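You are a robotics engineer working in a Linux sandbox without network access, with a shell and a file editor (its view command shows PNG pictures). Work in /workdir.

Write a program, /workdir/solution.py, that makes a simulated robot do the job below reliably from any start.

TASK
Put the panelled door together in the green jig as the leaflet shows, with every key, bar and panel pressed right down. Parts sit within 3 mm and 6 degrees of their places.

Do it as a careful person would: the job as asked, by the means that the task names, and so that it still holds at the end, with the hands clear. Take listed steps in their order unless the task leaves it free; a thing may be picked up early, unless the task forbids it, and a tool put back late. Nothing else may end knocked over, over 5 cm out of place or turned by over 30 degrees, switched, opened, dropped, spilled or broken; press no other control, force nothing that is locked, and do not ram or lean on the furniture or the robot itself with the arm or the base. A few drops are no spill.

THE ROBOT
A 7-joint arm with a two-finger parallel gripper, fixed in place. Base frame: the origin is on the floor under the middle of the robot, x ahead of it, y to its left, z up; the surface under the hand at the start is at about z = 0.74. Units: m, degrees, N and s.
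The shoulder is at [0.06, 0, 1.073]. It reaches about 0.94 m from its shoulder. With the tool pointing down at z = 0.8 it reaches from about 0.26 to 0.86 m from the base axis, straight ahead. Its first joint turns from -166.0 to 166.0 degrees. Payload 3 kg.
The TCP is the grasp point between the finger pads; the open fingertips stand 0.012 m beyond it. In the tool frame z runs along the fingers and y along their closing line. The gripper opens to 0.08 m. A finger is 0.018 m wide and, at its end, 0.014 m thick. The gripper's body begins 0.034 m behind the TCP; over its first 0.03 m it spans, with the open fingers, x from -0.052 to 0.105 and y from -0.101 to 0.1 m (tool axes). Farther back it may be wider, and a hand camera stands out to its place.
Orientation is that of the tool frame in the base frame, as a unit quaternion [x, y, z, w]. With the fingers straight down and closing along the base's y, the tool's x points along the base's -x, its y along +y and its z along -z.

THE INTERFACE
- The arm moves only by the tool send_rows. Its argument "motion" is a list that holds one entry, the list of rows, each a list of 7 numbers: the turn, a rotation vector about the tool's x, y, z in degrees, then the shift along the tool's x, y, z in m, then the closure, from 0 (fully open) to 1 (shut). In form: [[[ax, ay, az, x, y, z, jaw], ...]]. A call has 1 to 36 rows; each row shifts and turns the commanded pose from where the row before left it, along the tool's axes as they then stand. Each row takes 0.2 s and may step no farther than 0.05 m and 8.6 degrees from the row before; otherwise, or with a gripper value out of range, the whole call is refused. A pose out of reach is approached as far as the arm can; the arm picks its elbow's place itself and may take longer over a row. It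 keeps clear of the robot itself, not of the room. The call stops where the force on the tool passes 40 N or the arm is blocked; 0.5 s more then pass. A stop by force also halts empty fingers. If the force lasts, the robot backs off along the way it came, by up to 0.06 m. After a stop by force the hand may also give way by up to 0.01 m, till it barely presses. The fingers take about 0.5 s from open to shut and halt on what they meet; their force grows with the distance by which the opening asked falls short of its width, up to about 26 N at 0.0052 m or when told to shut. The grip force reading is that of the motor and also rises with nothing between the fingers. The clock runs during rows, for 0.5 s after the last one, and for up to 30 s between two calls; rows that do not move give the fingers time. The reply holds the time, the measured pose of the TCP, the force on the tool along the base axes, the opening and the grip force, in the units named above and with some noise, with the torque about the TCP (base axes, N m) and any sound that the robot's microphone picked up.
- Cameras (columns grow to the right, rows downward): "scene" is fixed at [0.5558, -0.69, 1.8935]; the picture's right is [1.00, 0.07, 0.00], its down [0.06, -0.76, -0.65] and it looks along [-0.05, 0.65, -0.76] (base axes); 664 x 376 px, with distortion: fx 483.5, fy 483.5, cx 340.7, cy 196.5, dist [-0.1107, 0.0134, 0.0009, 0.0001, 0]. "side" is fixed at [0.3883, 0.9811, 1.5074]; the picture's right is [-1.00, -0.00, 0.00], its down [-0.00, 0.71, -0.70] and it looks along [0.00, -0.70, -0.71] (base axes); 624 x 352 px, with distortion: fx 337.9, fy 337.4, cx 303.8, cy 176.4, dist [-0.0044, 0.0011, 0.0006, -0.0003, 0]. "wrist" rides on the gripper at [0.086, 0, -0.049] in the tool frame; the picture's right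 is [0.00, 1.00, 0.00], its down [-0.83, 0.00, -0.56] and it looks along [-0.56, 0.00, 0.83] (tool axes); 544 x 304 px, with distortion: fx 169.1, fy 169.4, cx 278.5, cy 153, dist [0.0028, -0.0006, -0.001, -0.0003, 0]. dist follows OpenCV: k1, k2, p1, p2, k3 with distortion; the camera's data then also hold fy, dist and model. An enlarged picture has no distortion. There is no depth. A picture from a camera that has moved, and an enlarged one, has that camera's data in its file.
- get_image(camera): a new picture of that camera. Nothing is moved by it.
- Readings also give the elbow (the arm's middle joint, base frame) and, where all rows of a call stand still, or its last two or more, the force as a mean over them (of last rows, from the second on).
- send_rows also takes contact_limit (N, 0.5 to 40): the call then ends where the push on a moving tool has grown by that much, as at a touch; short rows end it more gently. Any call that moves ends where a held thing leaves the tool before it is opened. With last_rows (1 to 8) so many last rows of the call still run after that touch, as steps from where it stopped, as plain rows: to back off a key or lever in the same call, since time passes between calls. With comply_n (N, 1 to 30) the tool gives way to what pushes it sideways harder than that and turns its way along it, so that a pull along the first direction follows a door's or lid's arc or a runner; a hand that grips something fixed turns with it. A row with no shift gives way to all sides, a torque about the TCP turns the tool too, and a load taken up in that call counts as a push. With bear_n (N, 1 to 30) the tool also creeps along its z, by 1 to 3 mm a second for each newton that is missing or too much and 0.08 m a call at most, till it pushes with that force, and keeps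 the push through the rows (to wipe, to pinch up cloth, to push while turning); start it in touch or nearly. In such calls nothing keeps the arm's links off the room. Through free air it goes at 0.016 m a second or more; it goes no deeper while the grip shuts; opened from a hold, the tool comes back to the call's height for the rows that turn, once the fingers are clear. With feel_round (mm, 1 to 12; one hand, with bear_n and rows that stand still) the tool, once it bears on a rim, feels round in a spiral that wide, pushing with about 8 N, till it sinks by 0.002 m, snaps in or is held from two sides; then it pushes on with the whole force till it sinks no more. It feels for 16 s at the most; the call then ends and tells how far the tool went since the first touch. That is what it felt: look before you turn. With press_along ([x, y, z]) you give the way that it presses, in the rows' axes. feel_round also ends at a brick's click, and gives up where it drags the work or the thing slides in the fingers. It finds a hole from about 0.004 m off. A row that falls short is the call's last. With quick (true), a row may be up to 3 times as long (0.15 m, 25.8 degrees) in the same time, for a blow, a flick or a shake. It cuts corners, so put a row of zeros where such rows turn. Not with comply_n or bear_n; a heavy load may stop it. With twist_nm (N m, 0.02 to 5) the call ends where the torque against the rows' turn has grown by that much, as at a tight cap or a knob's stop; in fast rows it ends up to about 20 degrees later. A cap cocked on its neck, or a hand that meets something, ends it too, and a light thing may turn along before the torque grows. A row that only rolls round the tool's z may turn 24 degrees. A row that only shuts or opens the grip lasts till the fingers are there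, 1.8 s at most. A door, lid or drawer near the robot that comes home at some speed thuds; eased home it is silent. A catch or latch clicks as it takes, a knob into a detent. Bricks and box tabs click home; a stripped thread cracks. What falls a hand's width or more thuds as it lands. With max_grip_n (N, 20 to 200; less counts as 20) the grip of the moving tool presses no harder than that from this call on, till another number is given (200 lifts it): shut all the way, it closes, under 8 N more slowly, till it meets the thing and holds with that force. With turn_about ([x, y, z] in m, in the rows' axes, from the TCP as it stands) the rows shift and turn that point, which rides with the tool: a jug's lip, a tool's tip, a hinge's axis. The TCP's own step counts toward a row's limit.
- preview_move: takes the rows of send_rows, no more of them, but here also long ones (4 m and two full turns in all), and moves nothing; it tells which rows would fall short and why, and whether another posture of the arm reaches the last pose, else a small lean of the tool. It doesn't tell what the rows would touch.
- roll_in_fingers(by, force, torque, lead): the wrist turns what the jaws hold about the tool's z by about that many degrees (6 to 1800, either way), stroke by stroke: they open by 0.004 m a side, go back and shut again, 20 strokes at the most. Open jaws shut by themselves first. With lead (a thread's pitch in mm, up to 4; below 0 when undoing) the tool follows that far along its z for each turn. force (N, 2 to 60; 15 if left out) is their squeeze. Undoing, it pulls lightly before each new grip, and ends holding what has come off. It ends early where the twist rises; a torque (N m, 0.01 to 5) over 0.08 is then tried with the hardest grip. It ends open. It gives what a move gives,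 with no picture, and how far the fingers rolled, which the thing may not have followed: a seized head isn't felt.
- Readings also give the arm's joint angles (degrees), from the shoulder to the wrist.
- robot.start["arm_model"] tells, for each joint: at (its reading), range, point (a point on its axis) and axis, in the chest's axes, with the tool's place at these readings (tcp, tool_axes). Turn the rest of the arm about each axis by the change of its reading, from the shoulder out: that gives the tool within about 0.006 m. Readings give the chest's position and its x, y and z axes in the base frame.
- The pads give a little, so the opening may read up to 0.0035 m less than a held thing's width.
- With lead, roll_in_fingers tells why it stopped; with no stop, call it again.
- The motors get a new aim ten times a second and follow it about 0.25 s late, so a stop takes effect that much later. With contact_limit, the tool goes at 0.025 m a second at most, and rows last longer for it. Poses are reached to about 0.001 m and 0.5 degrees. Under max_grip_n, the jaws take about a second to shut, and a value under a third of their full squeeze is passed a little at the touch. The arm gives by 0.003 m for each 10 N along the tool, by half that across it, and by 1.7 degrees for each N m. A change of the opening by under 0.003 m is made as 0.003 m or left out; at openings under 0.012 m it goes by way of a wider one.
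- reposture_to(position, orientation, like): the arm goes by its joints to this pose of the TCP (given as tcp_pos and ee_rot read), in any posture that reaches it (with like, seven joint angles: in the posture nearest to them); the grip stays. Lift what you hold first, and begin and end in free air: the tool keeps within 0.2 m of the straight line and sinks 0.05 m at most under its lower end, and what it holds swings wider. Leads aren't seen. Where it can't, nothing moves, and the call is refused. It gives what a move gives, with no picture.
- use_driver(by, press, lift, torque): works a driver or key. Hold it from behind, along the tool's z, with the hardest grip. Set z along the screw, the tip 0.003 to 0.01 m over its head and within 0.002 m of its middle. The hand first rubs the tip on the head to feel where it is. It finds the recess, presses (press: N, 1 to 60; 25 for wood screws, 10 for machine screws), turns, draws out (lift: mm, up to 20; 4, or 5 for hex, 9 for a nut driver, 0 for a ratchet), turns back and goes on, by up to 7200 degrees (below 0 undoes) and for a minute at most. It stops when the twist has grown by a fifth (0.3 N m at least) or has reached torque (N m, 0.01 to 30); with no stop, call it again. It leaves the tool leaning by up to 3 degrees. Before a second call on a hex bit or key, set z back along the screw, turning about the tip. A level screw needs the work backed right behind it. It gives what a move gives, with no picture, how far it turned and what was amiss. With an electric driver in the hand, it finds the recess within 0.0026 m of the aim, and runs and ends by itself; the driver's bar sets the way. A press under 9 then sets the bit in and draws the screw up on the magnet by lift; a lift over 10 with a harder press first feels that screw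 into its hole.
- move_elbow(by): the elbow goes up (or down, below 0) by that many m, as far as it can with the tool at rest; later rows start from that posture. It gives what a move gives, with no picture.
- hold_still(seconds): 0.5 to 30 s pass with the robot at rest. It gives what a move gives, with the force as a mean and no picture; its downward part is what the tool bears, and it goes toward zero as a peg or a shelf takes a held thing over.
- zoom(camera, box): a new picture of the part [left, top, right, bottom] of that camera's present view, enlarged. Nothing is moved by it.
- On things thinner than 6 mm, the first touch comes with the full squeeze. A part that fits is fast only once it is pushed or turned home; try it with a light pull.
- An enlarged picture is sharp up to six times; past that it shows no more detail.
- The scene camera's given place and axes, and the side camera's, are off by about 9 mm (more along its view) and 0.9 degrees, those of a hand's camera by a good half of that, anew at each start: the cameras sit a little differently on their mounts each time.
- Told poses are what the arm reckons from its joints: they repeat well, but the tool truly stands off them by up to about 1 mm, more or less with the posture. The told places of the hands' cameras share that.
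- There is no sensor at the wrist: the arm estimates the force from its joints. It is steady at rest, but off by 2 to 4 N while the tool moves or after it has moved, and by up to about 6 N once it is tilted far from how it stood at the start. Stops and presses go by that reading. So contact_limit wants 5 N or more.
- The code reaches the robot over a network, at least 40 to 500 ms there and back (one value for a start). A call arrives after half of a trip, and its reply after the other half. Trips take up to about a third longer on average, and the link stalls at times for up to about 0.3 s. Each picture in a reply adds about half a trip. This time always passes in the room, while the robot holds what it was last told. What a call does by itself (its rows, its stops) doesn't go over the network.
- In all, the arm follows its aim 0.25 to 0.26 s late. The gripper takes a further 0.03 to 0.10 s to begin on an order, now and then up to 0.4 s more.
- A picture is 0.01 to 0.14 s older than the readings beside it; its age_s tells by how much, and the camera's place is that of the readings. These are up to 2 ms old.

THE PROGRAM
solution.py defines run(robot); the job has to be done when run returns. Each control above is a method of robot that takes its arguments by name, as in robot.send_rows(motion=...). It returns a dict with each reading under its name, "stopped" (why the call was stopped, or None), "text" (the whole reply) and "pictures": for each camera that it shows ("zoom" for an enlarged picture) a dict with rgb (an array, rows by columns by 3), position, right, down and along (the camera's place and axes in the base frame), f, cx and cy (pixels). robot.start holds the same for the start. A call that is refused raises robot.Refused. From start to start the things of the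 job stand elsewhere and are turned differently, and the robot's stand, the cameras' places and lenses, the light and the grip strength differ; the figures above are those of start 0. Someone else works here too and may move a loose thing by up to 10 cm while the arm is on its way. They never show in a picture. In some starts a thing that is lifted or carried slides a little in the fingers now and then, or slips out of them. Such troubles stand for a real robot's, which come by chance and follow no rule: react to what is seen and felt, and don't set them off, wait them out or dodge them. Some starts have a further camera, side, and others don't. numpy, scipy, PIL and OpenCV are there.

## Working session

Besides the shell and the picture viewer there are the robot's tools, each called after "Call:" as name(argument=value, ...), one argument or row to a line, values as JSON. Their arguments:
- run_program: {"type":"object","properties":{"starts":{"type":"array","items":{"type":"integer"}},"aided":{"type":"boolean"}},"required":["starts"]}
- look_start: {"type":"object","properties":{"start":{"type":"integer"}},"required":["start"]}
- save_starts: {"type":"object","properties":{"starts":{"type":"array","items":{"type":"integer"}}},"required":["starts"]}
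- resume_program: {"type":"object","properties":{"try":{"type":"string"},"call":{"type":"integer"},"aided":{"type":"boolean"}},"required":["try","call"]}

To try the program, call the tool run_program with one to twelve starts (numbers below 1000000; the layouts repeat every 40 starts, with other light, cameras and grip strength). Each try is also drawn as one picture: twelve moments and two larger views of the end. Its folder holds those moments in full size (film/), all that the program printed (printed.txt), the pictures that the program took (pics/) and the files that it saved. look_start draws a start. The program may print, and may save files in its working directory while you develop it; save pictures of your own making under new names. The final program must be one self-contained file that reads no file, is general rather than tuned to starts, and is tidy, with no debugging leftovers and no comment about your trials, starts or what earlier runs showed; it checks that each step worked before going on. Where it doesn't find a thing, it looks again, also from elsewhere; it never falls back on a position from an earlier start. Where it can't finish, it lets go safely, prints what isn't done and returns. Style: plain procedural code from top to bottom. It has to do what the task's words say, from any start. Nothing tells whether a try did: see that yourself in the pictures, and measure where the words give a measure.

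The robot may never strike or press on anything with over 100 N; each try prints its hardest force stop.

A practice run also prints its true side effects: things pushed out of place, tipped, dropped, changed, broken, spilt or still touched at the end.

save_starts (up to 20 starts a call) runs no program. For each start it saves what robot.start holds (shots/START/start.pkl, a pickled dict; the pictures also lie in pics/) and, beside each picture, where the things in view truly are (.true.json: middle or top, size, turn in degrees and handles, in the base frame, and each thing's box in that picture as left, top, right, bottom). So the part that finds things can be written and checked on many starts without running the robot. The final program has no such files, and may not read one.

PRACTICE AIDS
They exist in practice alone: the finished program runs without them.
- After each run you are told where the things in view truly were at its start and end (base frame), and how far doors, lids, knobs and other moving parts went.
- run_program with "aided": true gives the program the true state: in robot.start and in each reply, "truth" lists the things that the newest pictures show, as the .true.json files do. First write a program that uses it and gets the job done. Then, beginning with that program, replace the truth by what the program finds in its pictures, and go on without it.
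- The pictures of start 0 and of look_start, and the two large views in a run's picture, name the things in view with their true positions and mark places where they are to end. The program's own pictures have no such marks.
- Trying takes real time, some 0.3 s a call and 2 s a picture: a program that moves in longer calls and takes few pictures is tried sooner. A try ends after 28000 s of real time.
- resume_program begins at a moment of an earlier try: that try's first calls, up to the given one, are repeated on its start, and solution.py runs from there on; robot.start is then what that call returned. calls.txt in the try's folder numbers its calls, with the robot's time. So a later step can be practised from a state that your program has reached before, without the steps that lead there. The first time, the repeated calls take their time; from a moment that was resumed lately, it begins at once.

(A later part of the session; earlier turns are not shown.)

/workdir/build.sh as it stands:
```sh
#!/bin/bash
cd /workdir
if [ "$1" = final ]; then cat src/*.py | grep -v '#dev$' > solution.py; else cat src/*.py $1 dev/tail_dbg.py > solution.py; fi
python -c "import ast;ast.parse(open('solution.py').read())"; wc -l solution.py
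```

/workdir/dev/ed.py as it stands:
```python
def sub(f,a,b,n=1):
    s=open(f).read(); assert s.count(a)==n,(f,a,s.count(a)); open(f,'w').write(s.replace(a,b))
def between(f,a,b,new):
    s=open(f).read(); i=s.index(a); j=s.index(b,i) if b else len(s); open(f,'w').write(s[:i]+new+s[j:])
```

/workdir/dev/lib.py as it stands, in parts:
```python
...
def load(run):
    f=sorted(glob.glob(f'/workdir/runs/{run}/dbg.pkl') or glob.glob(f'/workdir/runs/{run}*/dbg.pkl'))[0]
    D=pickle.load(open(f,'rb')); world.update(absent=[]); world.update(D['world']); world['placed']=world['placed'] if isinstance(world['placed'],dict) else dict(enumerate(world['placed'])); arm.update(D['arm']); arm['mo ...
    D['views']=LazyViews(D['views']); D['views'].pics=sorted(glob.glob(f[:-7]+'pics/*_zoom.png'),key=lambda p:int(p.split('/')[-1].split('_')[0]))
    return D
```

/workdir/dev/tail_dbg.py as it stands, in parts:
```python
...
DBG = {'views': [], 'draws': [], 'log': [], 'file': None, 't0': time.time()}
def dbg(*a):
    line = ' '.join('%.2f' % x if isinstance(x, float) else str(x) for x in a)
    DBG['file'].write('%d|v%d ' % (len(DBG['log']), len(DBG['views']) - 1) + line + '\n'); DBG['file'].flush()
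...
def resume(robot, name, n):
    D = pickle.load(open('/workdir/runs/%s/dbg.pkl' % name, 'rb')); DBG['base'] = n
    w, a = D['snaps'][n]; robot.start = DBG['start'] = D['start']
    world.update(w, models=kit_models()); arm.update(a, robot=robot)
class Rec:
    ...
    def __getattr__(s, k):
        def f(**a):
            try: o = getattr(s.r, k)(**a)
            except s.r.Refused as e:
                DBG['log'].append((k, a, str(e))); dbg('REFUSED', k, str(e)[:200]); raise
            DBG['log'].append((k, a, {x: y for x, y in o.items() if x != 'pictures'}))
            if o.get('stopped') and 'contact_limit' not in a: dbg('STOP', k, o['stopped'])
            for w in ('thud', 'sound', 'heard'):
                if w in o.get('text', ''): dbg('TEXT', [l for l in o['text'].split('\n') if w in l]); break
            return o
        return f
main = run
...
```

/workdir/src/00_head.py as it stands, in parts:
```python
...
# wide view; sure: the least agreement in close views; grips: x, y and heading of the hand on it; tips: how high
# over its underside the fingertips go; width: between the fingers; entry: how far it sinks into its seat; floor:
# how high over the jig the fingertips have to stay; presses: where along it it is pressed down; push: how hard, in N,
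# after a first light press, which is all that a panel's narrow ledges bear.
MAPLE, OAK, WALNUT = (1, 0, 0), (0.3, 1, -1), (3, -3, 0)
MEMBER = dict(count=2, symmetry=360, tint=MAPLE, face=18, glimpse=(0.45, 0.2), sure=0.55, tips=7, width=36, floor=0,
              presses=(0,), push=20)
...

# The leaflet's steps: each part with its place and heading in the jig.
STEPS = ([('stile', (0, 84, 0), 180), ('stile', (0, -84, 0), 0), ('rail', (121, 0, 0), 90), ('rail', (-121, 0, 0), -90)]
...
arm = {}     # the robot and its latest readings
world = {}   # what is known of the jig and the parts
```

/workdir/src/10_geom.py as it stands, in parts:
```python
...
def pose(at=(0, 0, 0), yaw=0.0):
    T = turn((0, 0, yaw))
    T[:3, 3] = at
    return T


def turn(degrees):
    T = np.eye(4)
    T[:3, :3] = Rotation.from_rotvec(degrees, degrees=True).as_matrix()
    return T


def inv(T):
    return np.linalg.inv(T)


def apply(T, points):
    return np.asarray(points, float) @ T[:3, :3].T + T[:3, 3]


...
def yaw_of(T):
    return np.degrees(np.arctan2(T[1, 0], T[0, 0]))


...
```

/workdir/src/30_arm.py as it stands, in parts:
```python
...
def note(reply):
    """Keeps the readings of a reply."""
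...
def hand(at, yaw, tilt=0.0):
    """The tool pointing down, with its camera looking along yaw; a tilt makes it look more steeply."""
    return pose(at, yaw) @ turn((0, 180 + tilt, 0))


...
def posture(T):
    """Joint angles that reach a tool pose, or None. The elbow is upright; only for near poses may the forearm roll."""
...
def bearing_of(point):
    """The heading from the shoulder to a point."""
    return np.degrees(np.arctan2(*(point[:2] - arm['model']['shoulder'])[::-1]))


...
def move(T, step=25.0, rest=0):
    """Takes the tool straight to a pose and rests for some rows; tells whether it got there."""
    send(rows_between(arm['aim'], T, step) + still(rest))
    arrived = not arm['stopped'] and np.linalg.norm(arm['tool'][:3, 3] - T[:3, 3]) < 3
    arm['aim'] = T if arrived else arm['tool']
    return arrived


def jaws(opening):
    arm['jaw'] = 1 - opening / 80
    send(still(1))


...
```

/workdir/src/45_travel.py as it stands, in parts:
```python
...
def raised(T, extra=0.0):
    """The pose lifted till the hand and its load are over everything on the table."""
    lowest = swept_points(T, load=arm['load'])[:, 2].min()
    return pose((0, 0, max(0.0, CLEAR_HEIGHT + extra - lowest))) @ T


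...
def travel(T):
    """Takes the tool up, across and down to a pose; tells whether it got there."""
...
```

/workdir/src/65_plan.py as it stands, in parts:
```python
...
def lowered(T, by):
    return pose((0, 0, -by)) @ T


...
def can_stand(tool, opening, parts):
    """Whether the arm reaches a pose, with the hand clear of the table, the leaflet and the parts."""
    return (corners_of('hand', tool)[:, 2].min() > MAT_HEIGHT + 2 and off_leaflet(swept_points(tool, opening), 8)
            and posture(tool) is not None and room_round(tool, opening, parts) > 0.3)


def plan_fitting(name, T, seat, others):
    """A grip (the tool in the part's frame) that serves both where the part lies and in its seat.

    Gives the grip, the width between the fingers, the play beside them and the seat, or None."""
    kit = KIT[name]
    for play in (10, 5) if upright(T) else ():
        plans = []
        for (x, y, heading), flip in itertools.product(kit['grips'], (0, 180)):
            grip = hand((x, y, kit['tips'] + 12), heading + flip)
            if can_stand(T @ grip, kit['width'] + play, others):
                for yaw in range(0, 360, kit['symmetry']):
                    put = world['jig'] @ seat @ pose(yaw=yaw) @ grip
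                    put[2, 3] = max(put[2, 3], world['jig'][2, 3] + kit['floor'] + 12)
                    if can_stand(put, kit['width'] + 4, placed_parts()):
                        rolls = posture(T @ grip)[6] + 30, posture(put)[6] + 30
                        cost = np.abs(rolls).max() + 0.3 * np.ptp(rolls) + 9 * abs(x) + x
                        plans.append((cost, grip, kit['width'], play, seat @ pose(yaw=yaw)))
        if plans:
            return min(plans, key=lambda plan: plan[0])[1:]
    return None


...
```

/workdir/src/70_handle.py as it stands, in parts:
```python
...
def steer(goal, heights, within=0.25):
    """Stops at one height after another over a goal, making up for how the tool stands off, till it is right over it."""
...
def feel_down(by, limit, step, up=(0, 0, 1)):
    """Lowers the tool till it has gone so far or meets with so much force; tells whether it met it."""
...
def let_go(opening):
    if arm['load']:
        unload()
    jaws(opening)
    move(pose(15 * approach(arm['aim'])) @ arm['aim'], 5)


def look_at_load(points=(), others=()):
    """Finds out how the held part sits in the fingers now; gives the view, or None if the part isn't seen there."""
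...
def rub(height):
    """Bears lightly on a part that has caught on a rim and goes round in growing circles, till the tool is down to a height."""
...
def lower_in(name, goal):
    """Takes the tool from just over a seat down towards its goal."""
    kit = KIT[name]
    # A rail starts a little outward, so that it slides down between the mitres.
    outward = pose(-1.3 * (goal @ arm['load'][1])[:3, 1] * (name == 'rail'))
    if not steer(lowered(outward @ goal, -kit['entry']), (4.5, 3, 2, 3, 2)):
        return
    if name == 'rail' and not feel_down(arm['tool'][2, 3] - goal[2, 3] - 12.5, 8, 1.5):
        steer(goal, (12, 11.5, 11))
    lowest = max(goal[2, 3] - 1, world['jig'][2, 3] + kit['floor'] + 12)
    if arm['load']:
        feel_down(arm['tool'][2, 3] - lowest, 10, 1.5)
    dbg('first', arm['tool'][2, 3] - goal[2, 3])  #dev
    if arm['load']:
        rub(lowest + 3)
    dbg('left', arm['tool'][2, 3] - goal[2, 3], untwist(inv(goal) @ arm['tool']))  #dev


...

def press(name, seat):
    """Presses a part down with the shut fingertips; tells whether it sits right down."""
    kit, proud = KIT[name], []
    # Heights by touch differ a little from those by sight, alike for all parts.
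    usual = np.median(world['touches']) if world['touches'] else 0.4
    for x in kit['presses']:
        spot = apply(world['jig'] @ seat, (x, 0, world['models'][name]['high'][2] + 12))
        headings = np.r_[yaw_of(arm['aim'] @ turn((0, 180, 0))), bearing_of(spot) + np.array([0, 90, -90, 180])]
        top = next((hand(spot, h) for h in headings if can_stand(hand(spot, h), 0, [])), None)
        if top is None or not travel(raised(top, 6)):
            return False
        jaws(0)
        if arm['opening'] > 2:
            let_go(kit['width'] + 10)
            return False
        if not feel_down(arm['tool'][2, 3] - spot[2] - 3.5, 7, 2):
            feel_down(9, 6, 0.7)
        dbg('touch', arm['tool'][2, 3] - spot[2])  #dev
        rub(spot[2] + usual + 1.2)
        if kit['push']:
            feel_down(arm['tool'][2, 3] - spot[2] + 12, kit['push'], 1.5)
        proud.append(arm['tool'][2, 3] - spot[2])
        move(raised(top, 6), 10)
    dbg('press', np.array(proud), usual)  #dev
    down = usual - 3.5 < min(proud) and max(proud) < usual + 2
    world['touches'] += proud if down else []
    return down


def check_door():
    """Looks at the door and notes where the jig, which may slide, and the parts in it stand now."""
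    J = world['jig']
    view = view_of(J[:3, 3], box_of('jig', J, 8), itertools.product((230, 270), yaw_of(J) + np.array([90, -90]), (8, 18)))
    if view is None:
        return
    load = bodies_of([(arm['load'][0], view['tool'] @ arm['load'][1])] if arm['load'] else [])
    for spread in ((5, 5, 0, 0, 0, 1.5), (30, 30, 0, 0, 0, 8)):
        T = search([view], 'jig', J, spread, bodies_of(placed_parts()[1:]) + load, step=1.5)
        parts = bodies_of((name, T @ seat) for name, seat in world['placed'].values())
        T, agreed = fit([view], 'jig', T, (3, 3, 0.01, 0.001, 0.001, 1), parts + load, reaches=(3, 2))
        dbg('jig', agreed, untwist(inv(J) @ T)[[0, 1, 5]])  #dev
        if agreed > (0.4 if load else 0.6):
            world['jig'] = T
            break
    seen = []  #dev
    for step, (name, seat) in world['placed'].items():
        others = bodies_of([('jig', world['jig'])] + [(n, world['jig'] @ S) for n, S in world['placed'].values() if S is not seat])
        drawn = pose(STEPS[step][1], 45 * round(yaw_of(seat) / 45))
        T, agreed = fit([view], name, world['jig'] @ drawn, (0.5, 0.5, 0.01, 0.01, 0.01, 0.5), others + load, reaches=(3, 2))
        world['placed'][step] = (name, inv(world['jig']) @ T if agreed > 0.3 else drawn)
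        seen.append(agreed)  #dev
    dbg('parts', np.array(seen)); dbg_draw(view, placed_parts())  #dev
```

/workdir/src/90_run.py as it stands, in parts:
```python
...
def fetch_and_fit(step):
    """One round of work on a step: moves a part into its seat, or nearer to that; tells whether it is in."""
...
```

```bash
cd /workdir && cp -r src /tmp/src_019 && python - <<'EOF'
import sys; sys.path.insert(0,'dev')
from ed import *
sub('src/00_head.py', '''entry: how far it sinks into its seat; floor:
# how high over the jig the fingertips have to stay; presses: where along it it is pressed down; push: how hard, in N,
# after a first light press, which is all that a panel's narrow ledges bear.''', '''entry: how far it sinks into its seat; short:
# how far short of that it is let go; spread: the opening of the fingers that press it down; push: how hard they do, in N,
# after a first light press, which is all that a panel's narrow ledges bear.''')
between('src/00_head.py', "MEMBER = dict", "# The leaflet's steps", '''MEMBER = dict(count=2, symmetry=360, tint=MAPLE, face=18, glimpse=(0.45, 0.2), sure=0.55, tips=7, width=36, short=-1,
              spread=0, push=20)
BAR = dict(symmetry=180, tint=MAPLE, glimpse=(0.25, 0.25), sure=0.5, width=12, entry=13, short=9, spread=80, push=30)
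PANEL = dict(symmetry=90, face=4, glimpse=(0.45, 0.4), sure=0.45, grips=[(0, 0, 0), (0, 0, 90)], tips=11, width=34, entry=13,
             short=3.5, spread=0, push=0)
KIT = {'stile': dict(MEMBER, entry=9.5, grips=[(x, -2, 0) for x in (0, 14, -14, 60, -60)]),
       'rail': dict(MEMBER, entry=18, grips=[(x, -2, 0) for x in (15, -15, 35, -35)]),
       'key': dict(count=4, symmetry=180, tint=WALNUT, face=14, glimpse=(0, 0.4), sure=0.45, grips=[(0, 0, 90)], tips=14.5,
                   width=24, entry=13, short=-1, spread=0, push=22),
       'middle bar': dict(BAR, count=1, face=17, tips=7, grips=[(x, 0, 0) for x in (0, 15, -15, 60, -60)]),
       'cross bar': dict(BAR, count=2, face=12, tips=2.5, grips=[(x, 0, 0) for x in (19, -19, 40, -40)]),
       'oak panel': dict(PANEL, count=2, tint=OAK),
       'walnut panel': dict(PANEL, count=4, tint=WALNUT)}

''')
sub('src/65_plan.py', '''                    put = world['jig'] @ seat @ pose(yaw=yaw) @ grip
                    put[2, 3] = max(put[2, 3], world['jig'][2, 3] + kit['floor'] + 12)
''', '''                    put = world['jig'] @ seat @ pose((0, 0, max(kit['short'], 0)), yaw) @ grip
''')
sub('src/70_handle.py', "lowest = max(goal[2, 3] - 1, world['jig'][2, 3] + kit['floor'] + 12)", "lowest = goal[2, 3] + kit['short']")
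between('src/70_handle.py', "def press(name, seat):", "def check_door():", '''def press(name, seat):
    """Presses a part down with the fingertips, spread along a bar to keep it level; tells whether it sits right down."""
    kit, T = KIT[name], world['jig'] @ seat
    # Heights by touch differ a little from those by sight, alike for all parts.
    usual = np.median(world['touches']) if world['touches'] else 0.4
    spot = apply(T, (0, 0, world['models'][name]['high'][2] + 12))
    if kit['spread']:
        headings = sorted(yaw_of(T) + np.array([90, -90]), key=lambda h: -np.cos(np.radians(h - bearing_of(spot) - 30)))
    else:
        headings = np.r_[yaw_of(arm['aim'] @ turn((0, 180, 0))), bearing_of(spot) + np.array([0, 90, -90, 180])]
    top = next((hand(spot, h) for h in headings if can_stand(hand(spot, h), kit['spread'], [])), None)
    if top is None or not travel(raised(top, 6)):
        return False
    jaws(kit['spread'])
    if arm['opening'] > kit['spread'] + 2:
        let_go(kit['width'] + 10)
        return False
    if not feel_down(arm['tool'][2, 3] - spot[2] - 3.5, 7, 2):
        feel_down(9, 6, 0.7)
    dbg('touch', arm['tool'][2, 3] - spot[2])  #dev
    if not kit['spread']:
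        rub(spot[2] + usual + 1.2)
    if kit['push']:
        feel_down(arm['tool'][2, 3] - spot[2] + 12, kit['push'], 1.5)
    proud = arm['tool'][2, 3] - spot[2]
    move(raised(top, 6), 10)
    dbg('press', proud, usual)  #dev
    down = usual - 3.5 < proud < usual + 2
    world['touches'] += [proud] * bool(down)
    return down


''')
sub('dev/tail_dbg.py', "            return o\n        return f", """            if o.get('truth') and 'jig' in world:
                t = o['truth']; t = t['things'] if isinstance(t, dict) else t
                for x in t:
                    c = apply(inv(world['jig']), np.array(x['centre']) * 1000)
                    if 'bar' in x['name'] and abs(c[0]) < 45 and abs(c[1]) < 8 and c[2] < 27:
                        key = 'M' if abs(c[0]) < 15 else 'XA' if c[0] < 0 else 'XB'
                        z = (round(x['foot_top_z'][0] * 1000 - (754 if key == 'M' else 759)), round(x['foot_top_z'][1] * 1000 - 772))
                        if DBG.get(key) != z: DBG[key] = z; dbg('BAR', key, z, k)
            return o
        return f""")
EOF
cat dev/ed.py; ./build.sh; grep -n "floor\|presses" src/*.py
```

```text
def sub(f,a,b,n=1):
    s=open(f).read(); assert s.count(a)==n,(f,a,s.count(a)); open(f,'w').write(s.replace(a,b))
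def between(f,a,b,new):
    s=open(f).read(); i=s.index(a); j=s.index(b,i) if b else len(s); open(f,'w').write(s[:i]+new+s[j:])
1484 solution.py
```

```bash
cd /workdir && grep -n "STOP" runs/019_start*/dbg.txt | cut -c1-230; echo; awk '/===== 17/,0' runs/019_start21/dbg.txt | grep -v "steer\|feel\|touch\|rub\|load\|door" | cut -c1-170 | tail -50
```

```text
runs/019_start23/dbg.txt:264:335|v75 STOP reposture_to the held thing left the tool; the commanded pose is now the measured one
runs/019_start23/dbg.txt:322:408|v93 STOP send_rows stopped in row 4: the held thing left the tool; the commanded pose is now the measured one
runs/019_start6/dbg.txt:103:127|v31 STOP send_rows stopped in row 4: the held thing left the tool; the commanded pose is now the measured one
runs/019_start6/dbg.txt:523:615|v125 STOP send_rows stopped in row 1: the force on the tool passed its limit at 40 N (the readings are from after the stop); the commanded pose is now the measured one

809|v135 press [1.   1.05 0.86] 1.12
814|v135 press [0.98] 1.09
819|v135 press [1.05] 1.06
824|v135 press [1.11] 1.06
829|v135 press [1.08] 1.06
834|v135 press [0.95] 1.07
839|v135 press [1.12] 1.06
839|v135 -- call 839
843|v137 examine rail [514.88 218.76 753.42] 0.79 0.96 moved 1.16
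843|v137 off [0.57 0.55 0.89]
849|v137 press [0.97] 1.07
851|v138 jig 0.93 [-0.32  0.34  0.05]
851|v138 parts [0.84 0.7  0.88 0.6  0.69 0.74 0.52 0.68 0.89 0.58 0.47 0.58 0.5  0.65 0.81 0.95]
851|v138 -- call 851
855|v140 examine cross bar [405.24 329.78 767.3 ] 5.30 0.66 moved 9.19
859|v142 examine cross bar [405.81 329.35 767.33] 4.83 0.71 moved 0.57
859|v142 off [ 7.    6.2  14.91]
859|v142 plan None None None
859|v142 -- call 859
863|v144 examine cross bar [405.37 329.49 766.77] 5.11 0.79 moved 0.68
863|v144 off [ 6.68  6.07 14.16]
863|v144 plan None None None
863|v144 -- call 863
867|v146 examine cross bar [405.51 329.63 767.15] 5.27 0.78 moved 0.44
867|v146 off [ 6.87  5.92 14.74]
867|v146 plan None None None
867|v146 -- call 867
871|v148 examine cross bar [405.51 329.74 766.93] 5.25 0.80 moved 0.24
871|v148 off [ 6.89  5.84 14.42]
871|v148 plan None None None
871|v148 -- call 871
875|v150 examine cross bar [405.22 329.67 767.  ] 5.19 0.76 moved 0.31
875|v150 off [ 6.57  5.9  14.45]
875|v150 plan None None None
875|v150 -- call 875
879|v152 examine cross bar [405.27 329.71 766.96] 5.26 0.75 moved 0.08
879|v152 off [ 6.63  5.85 14.47]
879|v152 plan None None None
879|v152 -- call 879
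883|v154 examine cross bar [405.41 329.58 767.23] 5.20 0.74 moved 0.33
883|v154 off [ 6.75  5.98 14.72]
883|v154 plan None None None
883|v154 -- call 883
887|v156 examine cross bar [405.55 329.65 766.92] 5.16 0.75 moved 0.35
887|v156 off [ 6.89  5.92 14.35]
887|v156 plan None None None
887|v156 -- call 887
891|v158 examine cross bar [405.46 329.69 767.1 ] 5.18 0.74 moved 0.21
891|v158 off [ 6.8   5.88 14.68]
891|v158 plan None None None
```

```bash
cd /workdir && awk '/===== 16/,0' runs/019_start23/dbg.txt | grep -v "steer\|feel\|touch\|rub\|load\|door" | cut -c1-170 | head -40; cat shots/23/pics/000_scene.true.json | python -c "
import json,sys
d=json.load(sys.stdin)
d=d['things'] if isinstance(d,dict) else d
for x in d: print(x['name'],x['centre'],x['yaw'])
"
```

```text
753|v157 ===== 16 walnut panel
753|v157 -- call 753
755|v158 rated walnut panel 0.84/0.98
759|v160 rated walnut panel 0.13/0.20
761|v161 rated walnut panel 0.11/0.21
763|v162 rated walnut panel 0.10/0.21
767|v164 -- call 767
769|v165 rated walnut panel 0.77/0.96 0.13/0.20
771|v166 rated walnut panel 0.84/0.98
775|v168 rated walnut panel 0.10/0.20
777|v169 rated walnut panel 0.10/0.21
779|v170 rated walnut panel 0.10/0.20
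783|v172 -- call 783
785|v173 rated walnut panel 0.78/0.95 0.13/0.21
787|v174 rated walnut panel 0.85/0.99
791|v176 rated walnut panel 0.11/0.20
793|v177 rated walnut panel 0.11/0.20
795|v178 rated walnut panel 0.12/0.20
799|v180 -- call 799
801|v181 rated walnut panel 0.76/0.96 0.10/0.20
803|v182 rated walnut panel 0.84/0.99
807|v184 rated walnut panel 0.15/0.21
809|v185 rated walnut panel 0.11/0.21
811|v186 rated walnut panel 0.08/0.20
815|v188 -- call 815
817|v189 rated walnut panel 0.76/0.96 0.12/0.21
819|v190 rated walnut panel 0.85/0.99
823|v192 rated walnut panel 0.23/0.21
825|v193 rated walnut panel 0.12/0.21
827|v194 rated walnut panel 0.07/0.21
831|v196 -- call 831
833|v197 rated walnut panel 0.76/0.96 0.13/0.20
835|v198 rated walnut panel 0.86/0.98
839|v200 rated walnut panel 0.15/0.20
841|v201 rated walnut panel 0.11/0.21
843|v202 rated walnut panel 0.08/0.20
847|v204 -- call 847
849|v205 rated walnut panel 0.78/0.97 0.14/0.20
851|v206 rated walnut panel 0.85/0.99
855|v208 rated walnut panel 0.13/0.20
long mitred stile [0.236, 0.536, 0.757] 47.0
short mitred rail [0.364, 0.474, 0.757] 47.0
short cross bar [0.735, 0.032, 0.754] 38.0
long mitred stile [0.286, 0.49, 0.757] 47.0
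short mitred rail [0.414, 0.428, 0.757] 47.0
short cross bar [0.759, 0.001, 0.754] 38.0
long middle bar [0.723, 0.079, 0.757] 38.0
walnut panel [0.748, -0.146, 0.758] -52.0
walnut panel [0.866, -0.053, 0.758] -52.0
oak panel [0.807, -0.099, 0.758] -52.0
oak panel [0.892, 0.062, 0.758] -52.0
walnut panel [0.942, -0.016, 0.758] -32.0
walnut panel [0.695, -0.096, 0.758] -52.0
butterfly key [0.245, 0.337, 0.76] -53.0
butterfly key [0.262, 0.254, 0.747] -39.0
butterfly key [0.276, 0.37, 0.76] -37.0
```

```bash
cd /workdir && awk '/===== 17/,0' runs/019_start21/dbg.txt | grep -v "steer\|load\|door" | cut -c1-150 | sed -n '1,200p' | grep -n "press\|rub\|touch" | head -60; grep -n "force stop" runs/019_start*/calls.txt | head; sed -n 515,526p runs/019_start6/dbg.txt | cut -c1-200
```

```text
4:659|v135 touch 1.24
6:661|v135 press [1.14] 1.13
9:665|v135 touch 1.20
11:667|v135 press [1.3] 1.14
13:670|v135 touch 7.97
14:671|v135 rub 1.20 [ 0.   0.  -0.3] over 5.33 [-3.4 -1.4  8.6] None
15:672|v135 rub 1.80 [0.  0.1 0. ] over 5.33 [-3.1 -1.6  8.1] None
16:673|v135 rub 2.40 [-0.1 -0.1  0. ] over 5.33 [-3.1 -2.   9.1] None
18:675|v135 press [7.57] 1.14
20:678|v135 touch 7.57
21:679|v135 rub 1.20 [-0.1  0.  -0.2] over 5.03 [-3.1 -1.1  9.4] None
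22:680|v135 rub 1.80 [ 0.  -0.1  0. ] over 5.03 [-3.  -0.9  9.5] None
23:681|v135 rub 2.40 [0. 0. 0.] over 5.03 [-3.6 -0.8 10.7] None
25:683|v135 press [7.17] 1.14
28:687|v135 touch 1.27
30:689|v135 press [1.17] 1.14
33:693|v135 touch 6.79
34:694|v135 rub 1.20 [ 0.   0.  -0.6] over 3.85 [ 0.5 -0.2  6.6] None
35:695|v135 rub 1.80 [ 0.3  0.5 -0.1] over 3.75 [-1.3 -1.9  9.4] None
36:696|v135 rub 2.40 [ 0.  -0.3  0.1] over 3.85 [-1.2 -0.2  6.9] None
38:698|v135 press [5.99] 1.15
40:701|v135 touch 6.29
41:702|v135 rub 1.20 [ 0.4  0.2 -0.5] over 3.45 [-4.5 -1.7  8.2] None
42:703|v135 rub 1.80 [ 0.4 -0.1 -0.1] over 3.35 [-2.6 -2.6  8.8] None
43:704|v135 rub 2.40 [ 0.  -0.2 -0.1] over 3.25 [-1.3 -2.4  8.3] None
45:706|v135 press [0.79] 1.15
48:710|v135 touch 1.09
50:712|v135 press [0.99] 1.14
53:716|v135 touch 1.05
55:718|v135 press [1.05] 1.14
58:722|v135 touch 1.35
60:724|v135 press [1.35] 1.13
63:728|v135 touch 1.32
67:734|v135 touch 0.79
71:740|v135 touch 0.95
73:742|v135 press [1.12 0.79 0.95] 1.14
75:745|v135 touch 9.33
76:746|v135 rub 1.20 [ 0.3  0.3 -0.2] over 6.81 [-0.2  0.8  8.3] None
77:747|v135 rub 1.80 [ 0.1 -0.3  0. ] over 6.81 [-2.2 -1.3 10.8] None
78:748|v135 rub 2.40 [ 0.1 -0.4  0. ] over 6.81 [-0.6 -0.5  7.5] None
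81:753|v135 touch 13.28
82:754|v135 rub 1.20 [ 1.3  0.6 -0.4] over 10.56 [0.5 1.5 7.8] None
83:755|v135 rub 1.80 [ 0.  -0.3  0. ] over 10.56 [0.1 0.4 8.5] None
84:756|v135 rub 2.40 [ 0.  -0.3  0. ] over 10.56 [-0.2 -3.3 10.5] None
88:762|v135 touch 4.99
89:763|v135 rub 1.20 [ 0.6  0.7 -0.3] over 2.37 [-1.6  0.9  7.9] None
90:764|v135 rub 1.80 [ 0.4 -0.5  0. ] over 2.37 [-2.  -1.8  8.8] None
91:765|v135 rub 2.40 [ 0.  -0.3 -0.1] over 2.27 [-1.6 -1.7  9. ] None
93:767|v135 press [ 9.13 12.88  4.59] 1.12
95:770|v135 touch 9.23
96:771|v135 rub 1.20 [ 0.5  0.5 -0.4] over 6.51 [-1.  -1.4  9. ] None
97:772|v135 rub 1.80 [ 0.4 -0.1  0. ] over 6.51 [-1.7 -0.9  8.8] None
98:773|v135 rub 2.40 [-0.1 -0.8  0.2] over 6.71 [-1.8 -3.  11.1] None
101:778|v135 touch 13.48
102:779|v135 rub 1.20 [ 1.1  0.1 -0.5] over 10.66 [-0.3 -2.2  9.4] None
103:780|v135 rub 1.80 [ 0.2 -0.5  0. ] over 10.66 [-1.3 -0.5  8.3] None
104:781|v135 rub 2.40 [0.3 0.1 0. ] over 10.66 [ 1.8 -0.4  7.7] None
107:786|v135 touch 4.59
108:787|v135 rub 1.20 [1.1 1.1 0. ] over 2.27 [-0.2  0.7  8.5] None
109:788|v135 rub 1.80 [ 0.2 -0.4 -0.1] over 2.17 [ 0.5 -0.8  9.6] None
610|v124 steer [-0.53 -0.08  0.    0.28]
611|v124 steer [ 0.47  0.22  0.   -0.34]
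612|v124 feel 10.69 short 7.44 [-1.6 -4.1  1.3] stopped in row 6: the force on the tool 
612|v124 first 11.75
613|v124 rub 1.20 [ 0.1 -0.1 -9.6] over -4.91 [-2.3 -2.7  0.4] None
613|v124 left 2.15 [-0.06 -0.17 -2.15 -0.14  0.25  0.23]
614|v125 load [0.92 0.92 0.93] [ 0.1  -0.01 -0.03 -0.04 -0.01 -0.02]
614|v125 off [0.28 0.28 2.81]
615|v125 STOP send_rows stopped in row 1: the force on the tool passed its limit at 40 N (the readings are from after the stop); the commanded pose is now the measured one
620|v125 feel 15.39 short -0.51 [ 0.  -1.5  2.5] None
621|v125 feel 9 short 5.39 [-0.5 -2.1  2.2] stopped in row 9: the force on the tool 
621|v125 touch -0.41
```

```bash
cd /workdir && cat dev/lib.py | head -60; cat dev/t_exam.py | head -50; for s in 1 15 35 21 26; do grep -n "passed its limit" runs/019_start$s/dbg.txt | head -3 | cut -c1-200; done; grep -n "force" runs/019_start1/calls.txt | head -5 | cut -c1-250
```

```text
import glob,pickle,sys,time,json
for f in sorted(glob.glob('/workdir/src/*.py')): exec(compile(open(f).read(),f,'exec'))
sys.path.insert(0,'/workdir/dev'); from mont import mont
np.set_printoptions(suppress=True,linewidth=200,precision=2)
world['models']=kit_models()
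def draw(v,bodies,sc=1.5,flip=True,text=None):
    im=cv2.resize(np.ascontiguousarray(v['image'].clip(0,255).astype(np.uint8)[...,::-1]),None,fx=sc,fy=sc,interpolation=cv2.INTER_CUBIC)
    B=[(world['models'][n] if isinstance(n,str) else n,T) for n,T in bodies]
    for k,(m,T) in enumerate(B):
        uv=edges_of(v,m,T,B[:k]+B[k+1:])[1]
        for u in ((uv+.5)*sc-.5): cv2.circle(im,(int(round(u[0]*16)),int(round(u[1]*16))),8,(255,0,255),-1,cv2.LINE_AA,4)
    im=np.ascontiguousarray(im[::-1,::-1]) if flip else im
    if text: cv2.putText(im,text,(4,14),0,0.45,(0,255,255),1)
    return im
def survey_views(s):
    st=pickle.load(open(f'/workdir/shots/{s}/start.pkl','rb')); note(st)
    arm['told mount']=arm['mount']=inv(arm['tool'])@told_pose(st['pictures']['wrist']); arm['offset']=np.zeros(3)
    J,L=pickle.load(open(f'/workdir/runs/009_start{s}/log.pkl','rb')); V=[]
    for v in L:
        w=dict(image=v['rgb'].astype(np.float32),f=v['f'],centre=v['c'],told=v['told'],eye=v['told'],fingers=[],tag=v['tag'],reading=v['tool'],opening=v['opening'])
        if v['tag']!='scene': mount_view(w)
        V.append(w)
    return V
S12=[0,1,6,11,12,15,17,18,21,26,31,35]
def truth(s):
    out={}
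    for c in ('scene','side','wrist'):
        for t in json.load(open(f'/workdir/shots/{s}/pics/000_{c}.true.json'))['things']: out[(t['name'],tuple(t['centre']))]=t
    return list(out.values())
NAME={'short mitred rail':'rail','long middle bar':'middle bar','butterfly key':'key','oak panel':'oak panel','long mitred stile':'stile','short cross bar':'cross bar','walnut panel':'walnut panel'}
def views32():
    P=pickle.load(open('/workdir/runs/008_start32/pics.pkl','rb')); X,B,E=pickle.load(open('/workdir/dev/ba3.pkl','rb'))[:3]
    V=[dict(image=p['rgb'].astype(np.float32),f=p['f'],centre=np.array([p['cx'],p['cy']])-.5,eye=told_pose(p)@twist(e)@X['X'],fingers=[],tag=p['tag']) for p,e in zip(P,E)]
    N={'cross':'cross bar','middle':'middle bar','panel':'oak panel'}
    return V,[(N.get(n,n),T) for n,T in B]
def dbg(*a): pass
dbg_view=dbg_draw=dbg_snap=dbg
class LazyViews(list):
    def __getitem__(s,n):
        v=list.__getitem__(s,n)
        if 'fingers' not in v:
            v['image']=v['image'].astype(np.float32) if 'image' in v else cv2.imread(s.pics[n])[...,::-1].astype(np.float32)
            if 'reading' in v: mount_view(v)
            else: v['fingers']=[]
        return v
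def load(run):
    f=sorted(glob.glob(f'/workdir/runs/{run}/dbg.pkl') or glob.glob(f'/workdir/runs/{run}*/dbg.pkl'))[0]
    D=pickle.load(open(f,'rb')); world.update(absent=[]); world.update(D['world']); world['placed']=world['placed'] if isinstance(world['placed'],dict) else dict(enumerate(world['placed'])); arm.update(D['arm']); arm['model']['shoulder']=(arm['model']['chest']+arm['model']['point'][0])[:2]
    D['views']=LazyViews(D['views']); D['views'].pics=sorted(glob.glob(f[:-7]+'pics/*_zoom.png'),key=lambda p:int(p.split('/')[-1].split('_')[0]))
    return D
exec(open('/workdir/dev/lib.py').read())
ims=[]
for s in eval(sys.argv[1]):
    D=load('016_start%d'%s); tr=truth(s)
    for name,T,vs in world['shots']:
        V=[D['views'][n] for n in vs]; t0=time.time()
        others=bodies_of([p for p in world['loose'] if not np.allclose(p[1],T)]+placed_parts())
        F,a=best_pose(V,name,T,others); c=centre_of(name,F)
        t=min(tr,key=lambda t:np.linalg.norm(np.array(t['centre'])*1000-c))
        print(s,name,'%.2f'%a,'lean %.0f'%lean_of(F),'true tilt',t['tilt'],'err',(c-np.array(t['centre'])*1000).round(1),'guess off',(centre_of(name,T)-c).round(0),'%.0fs'%(time.time()-t0),flush=True)
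```

```bash
cd /workdir && cat dev/show2.py | head -30; python dev/show2.py "[('019_start21',[-128,-135,-136,-137,-138,-139])]" 2 1.3
```

```text
exec(open('/workdir/dev/lib.py').read())
ims=[]; sc=float(sys.argv[3])
for run,ks in eval(sys.argv[1]):
    D=load(run)
    for k in ks:
        v=D['views'][abs(k)]; d=[p for n,p in D['draws'] if n==k]
        ims.append(draw(v,(d[-1] if d else []),sc,flip='tool' in v,text=run[4:]+' '+str(k)))
mont(ims,int(sys.argv[2]),'/tmp/a.png')
```

View /tmp/a.png

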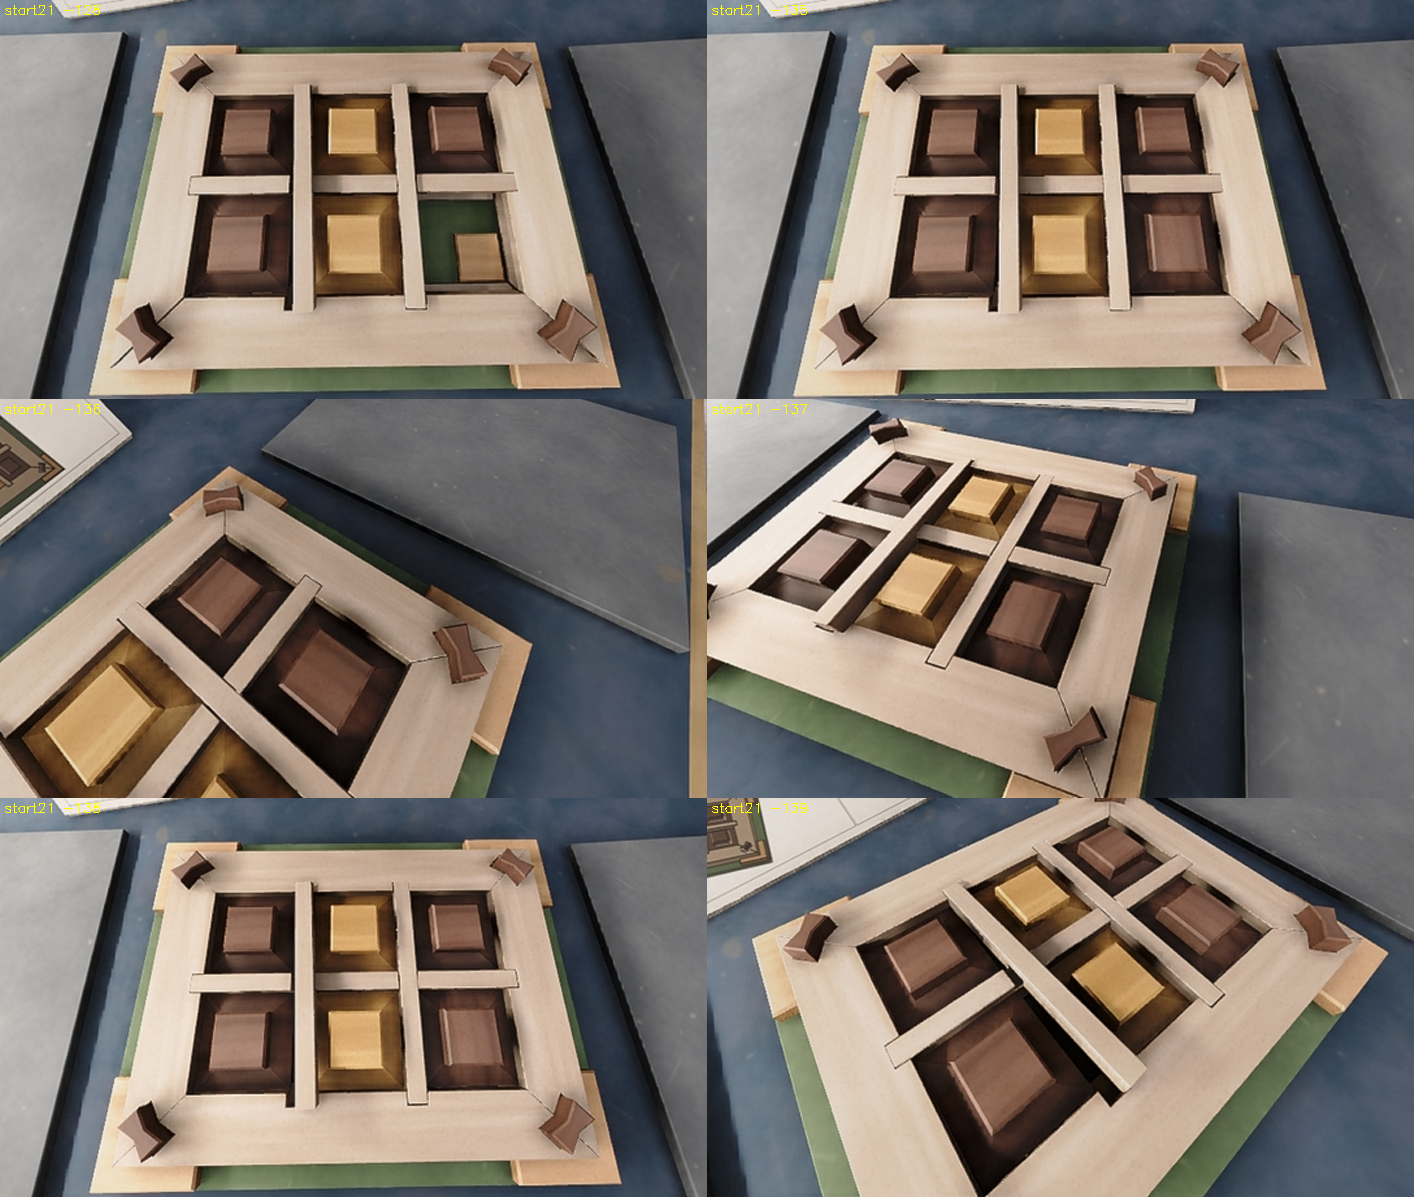

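```bash
cd /workdir && cat dev/tail_e0.py > dev/tail_e9.py && cat >> dev/tail_e9.py <<'EOF'


def tell(tag):
    o = arm['robot'].r.get_image(camera='wrist')
    t = o['truth']; t = t['things'] if isinstance(t, dict) else t
    s = ''
    for x in t:
        c = apply(inv(world['jig']), np.array(x['centre']) * 1000)
        if np.abs(c[:2]).max() < 135 and 'key' not in x['name']:
            s += ' %s(%.0f %.0f z%.0f-%.0f)' % (x['name'].split()[-1][0], c[0], c[1], x['foot_top_z'][0] * 1000 - 754, x['foot_top_z'][1] * 1000 - 754)
    dbg('TRUTH', tag, s)

def lower_in(name, goal):
    J = world['jig']; held = arm['load'][1]
    seat = inv(J) @ goal @ held
    # the end that is nearer to the grip
    sign = np.sign(inv(held)[0, 3])
    side = np.sign(apply(seat, (sign * 75, 0, 0))[1])
    end = seat @ pose((sign * 75.2, 0, 0))
    for back in (4, 2, 1, 0.3):
        P = end @ pose((-sign * back, 0, 0)) @ turn((0, sign * 9, 0)) @ pose((-sign * 75.2, 0, 0))
        g = J @ P @ inv(held)
        move(lowered(g, -22), 5)
        steer(lowered(g, -13), (4.5, 3, 2, 3, 2))
        for k in range(1):
            feel_down(arm['tool'][2, 3] - g[2, 3] - 0.5, 6, 0.8)
            note(arm['robot'].hold_still(seconds=0.6))
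            tell('stile notch back %s over %.1f F %s' % (back, arm['tool'][2, 3] - g[2, 3], arm['force']))
        move(lowered(g, -22), 2)
        look_at_load()
        held = arm['load'][1]
    for back in (4, 2, 1, 0.3):
        for s in (1, -1):
            P = pose((s * (112 - back), 0, 5), 0 if s * sign > 0 else 180) @ pose((-sign * 75.2, 0, 0))
            g = J @ P @ inv(held)
            if posture(g) is not None: break
        travel(raised(g)); move(lowered(g, -22), 5)
        steer(lowered(g, -13), (4.5, 3, 2, 3, 2))
        feel_down(arm['tool'][2, 3] - g[2, 3] - 0.5, 6, 0.8)
        note(arm['robot'].hold_still(seconds=0.6))
        tell('rail notch back %s over %.1f F %s' % (back, arm['tool'][2, 3] - g[2, 3], arm['force']))
        move(lowered(g, -22), 2)
        look_at_load()
        held = arm['load'][1]
    raise SystemExit

def run(robot):
    resume(robot, '019_start1', 323)
    note(robot.hold_still(seconds=0.5))
    try: fetch_and_fit(9)
    except SystemExit: pass
EOF
./build.sh dev/tail_e9.py
```

```text
1574 solution.py
```

Call:
resume_program(
  try="019_start1",
  call=323,
  aided=true,
)

```text
start 1: the program ran to its end; ended at 729 s after 111 calls; force stops 0; side effects: pd bar0 is still touched; picture: runs/028_start1/film.png
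truly, at the start (base frame, m): long mitred stile middle [0.447, 0.255, 0.757], turned -4.0 degrees; short mitred rail middle [0.48, 0.116, 0.757], turned -4.0 degrees; short cross bar middle [0.428, -0.453, 0.754], turned 2.0 degrees; long mitred stile middle [0.442, 0.187, 0.757], turned -4.0 degrees; short mitred rail middle [0.476, 0.049, 0.757], turned -4.0 degrees; short cross bar middle [0.429, -0.493, 0.754], turned 2.0 degrees; long middle bar middle [0.446, -0.408, 0.757], turned 2.0 degrees; walnut panel middle [0.334, -0.605, 0.758], turned -88.0 degrees; walnut panel middle [0.484, -0.599, 0.758], turned -88.0 degrees; oak panel middle [0.409, -0.602, 0.758], turned -88.0 degrees; oak panel middle [0.573, -0.521, 0.758], turned -88.0 degrees; walnut panel middle [0.574, -0.602, 0.758], turned -170.0 degrees; walnut panel middle [0.321, -0.533, 0.758], turned -88.0 degrees; butterfly key middle [0.283, 0.156, 0.76], turned 39.0 degrees; butterfly key middle [0.294, 0.066, 0.76], turned -96.0 degrees; butterfly key middle [0.334, 0.137, 0.76], turned -53.0 degrees
truly, at the end (base frame, m): long mitred stile middle [0.381, -0.19, 0.763], turned -90.0 degrees; short mitred rail middle [0.465, -0.069, 0.763], turned 180.0 degrees; short cross bar middle [0.464, -0.229, 0.789], turned 90.0 degrees; long mitred stile middle [0.55, -0.19, 0.763], turned 90.0 degrees; short mitred rail middle [0.465, -0.312, 0.763], turned 0.0 degrees; short cross bar middle [0.429, -0.493, 0.754], turned 2.0 degrees; long middle bar middle [0.446, -0.408, 0.757], turned 2.0 degrees; walnut panel middle [0.334, -0.605, 0.758], turned -88.0 degrees; walnut panel middle [0.484, -0.599, 0.758], turned -88.0 degrees; oak panel middle [0.409, -0.602, 0.758], turned -88.0 degrees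; oak panel middle [0.573, -0.521, 0.758], turned -88.0 degrees; walnut panel middle [0.574, -0.602, 0.758], turned -170.0 degrees; walnut panel middle [0.321, -0.533, 0.758], turned -88.0 degrees; butterfly key middle [0.38, -0.069, 0.771], turned -136.0 degrees; butterfly key middle [0.551, -0.312, 0.771], turned 45.0 degrees; butterfly key middle [0.38, -0.313, 0.771], turned -46.0 degrees
real 242 s; cpu 4 s; MB 207 calls 103 placed 8
```

```bash
cd /workdir && grep -E "TRUTH|load|Error|STOP" runs/028_start1/dbg.txt | cut -c1-220
```

```text
17|v4 load [0.7  0.55 0.57] [-0.12 -0.36 -0.16  0.03  0.06  0.3 ]
19|v5 load [0.82 0.85 0.88] [ 0.01 -0.1  -0.13 -0.   -0.16  0.1 ]
27|v5 TRUTH stile notch back 4 over 11.1 F [-0.4 -1.5  1. ]  s(1 -84 z0-18) r(-121 -0 z0-18) b(-37 0 z17-52) s(-0 85 z0-18) r(121 1 z0-18)
29|v6 load [0.94 0.95 0.96] [-0.05  0.1  -0.1   0.01  0.25 -0.03]
37|v6 TRUTH stile notch back 2 over 2.5 F [ 0.5 -1.7  1.1]  s(0 -84 z0-18) r(-121 -0 z0-18) b(-37 -1 z17-30) s(-1 84 z0-18) r(121 1 z0-18)
39|v7 load [0.19 0.88 0.95] [-0.18 -0.08 -1.27  0.02  8.8   0.02]
47|v7 TRUTH stile notch back 1 over 6.9 F [-2.5 -1.5 -0.1]  s(0 -84 z0-19) r(-121 -0 z0-18) b(-38 0 z18-39) s(-0 84 z0-18) r(121 1 z0-18)
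49|v8 load [0.22 0.81 0.94] [-0.17 -0.03 -0.62  0.01  6.19  0.02]
57|v8 TRUTH stile notch back 0.3 over 8.7 F [-1.  -2.   0.3]  s(0 -84 z0-19) r(-121 -0 z0-18) b(-37 -1 z18-43) s(-0 84 z0-18) r(121 1 z0-18)
59|v9 load [0.47 0.66 0.95] [-1.69 -0.02  0.72 -0.08  4.4  -0.01]
70|v9 TRUTH rail notch back 4 over 5.5 F [-1.7 -3.2  1.3]  s(0 -84 z0-18) r(-121 -0 z0-18) b(34 -1 z0-30) s(-0 84 z0-18) r(122 1 z0-18)
72|v10 load [0.33 0.31 0.5 ] [ 0.03 -0.07  0.03 -0.02  0.28 -0.02]
79|v10 TRUTH rail notch back 2 over 11.0 F [-2.6 -0.3  2.5]  s(0 -84 z0-18) r(-121 -0 z0-18) b(36 -1 z5-36) s(-1 84 z0-18) r(124 -0 z4-28)
81|v11 load [0.32 0.42 0.86] [-0.32  0.04  4.98 -0.1  11.46  0.11]
91|v11 TRUTH rail notch back 1 over 4.4 F [-4.8  4.4  5.3]  s(0 -84 z0-18) r(-121 -0 z0-18) b(39 -1 z1-35) s(-1 85 z0-20) r(125 -0 z-1-29)
93|v12 load [0.65 0.65 0.68] [-0.03 -0.01 -0.04  0.07 -0.05 -0.09]
101|v12 TRUTH rail notch back 0.3 over 2.0 F [-1.9 -2.6  2.6]  s(0 -84 z0-18) r(-121 -1 z0-18) b(39 0 z0-31) s(-1 85 z0-18) r(122 1 z0-18)
103|v13 load [0.15 0.14 0.61] [-1.88  0.05  2.32  0.17  0.53 -0.05]
```

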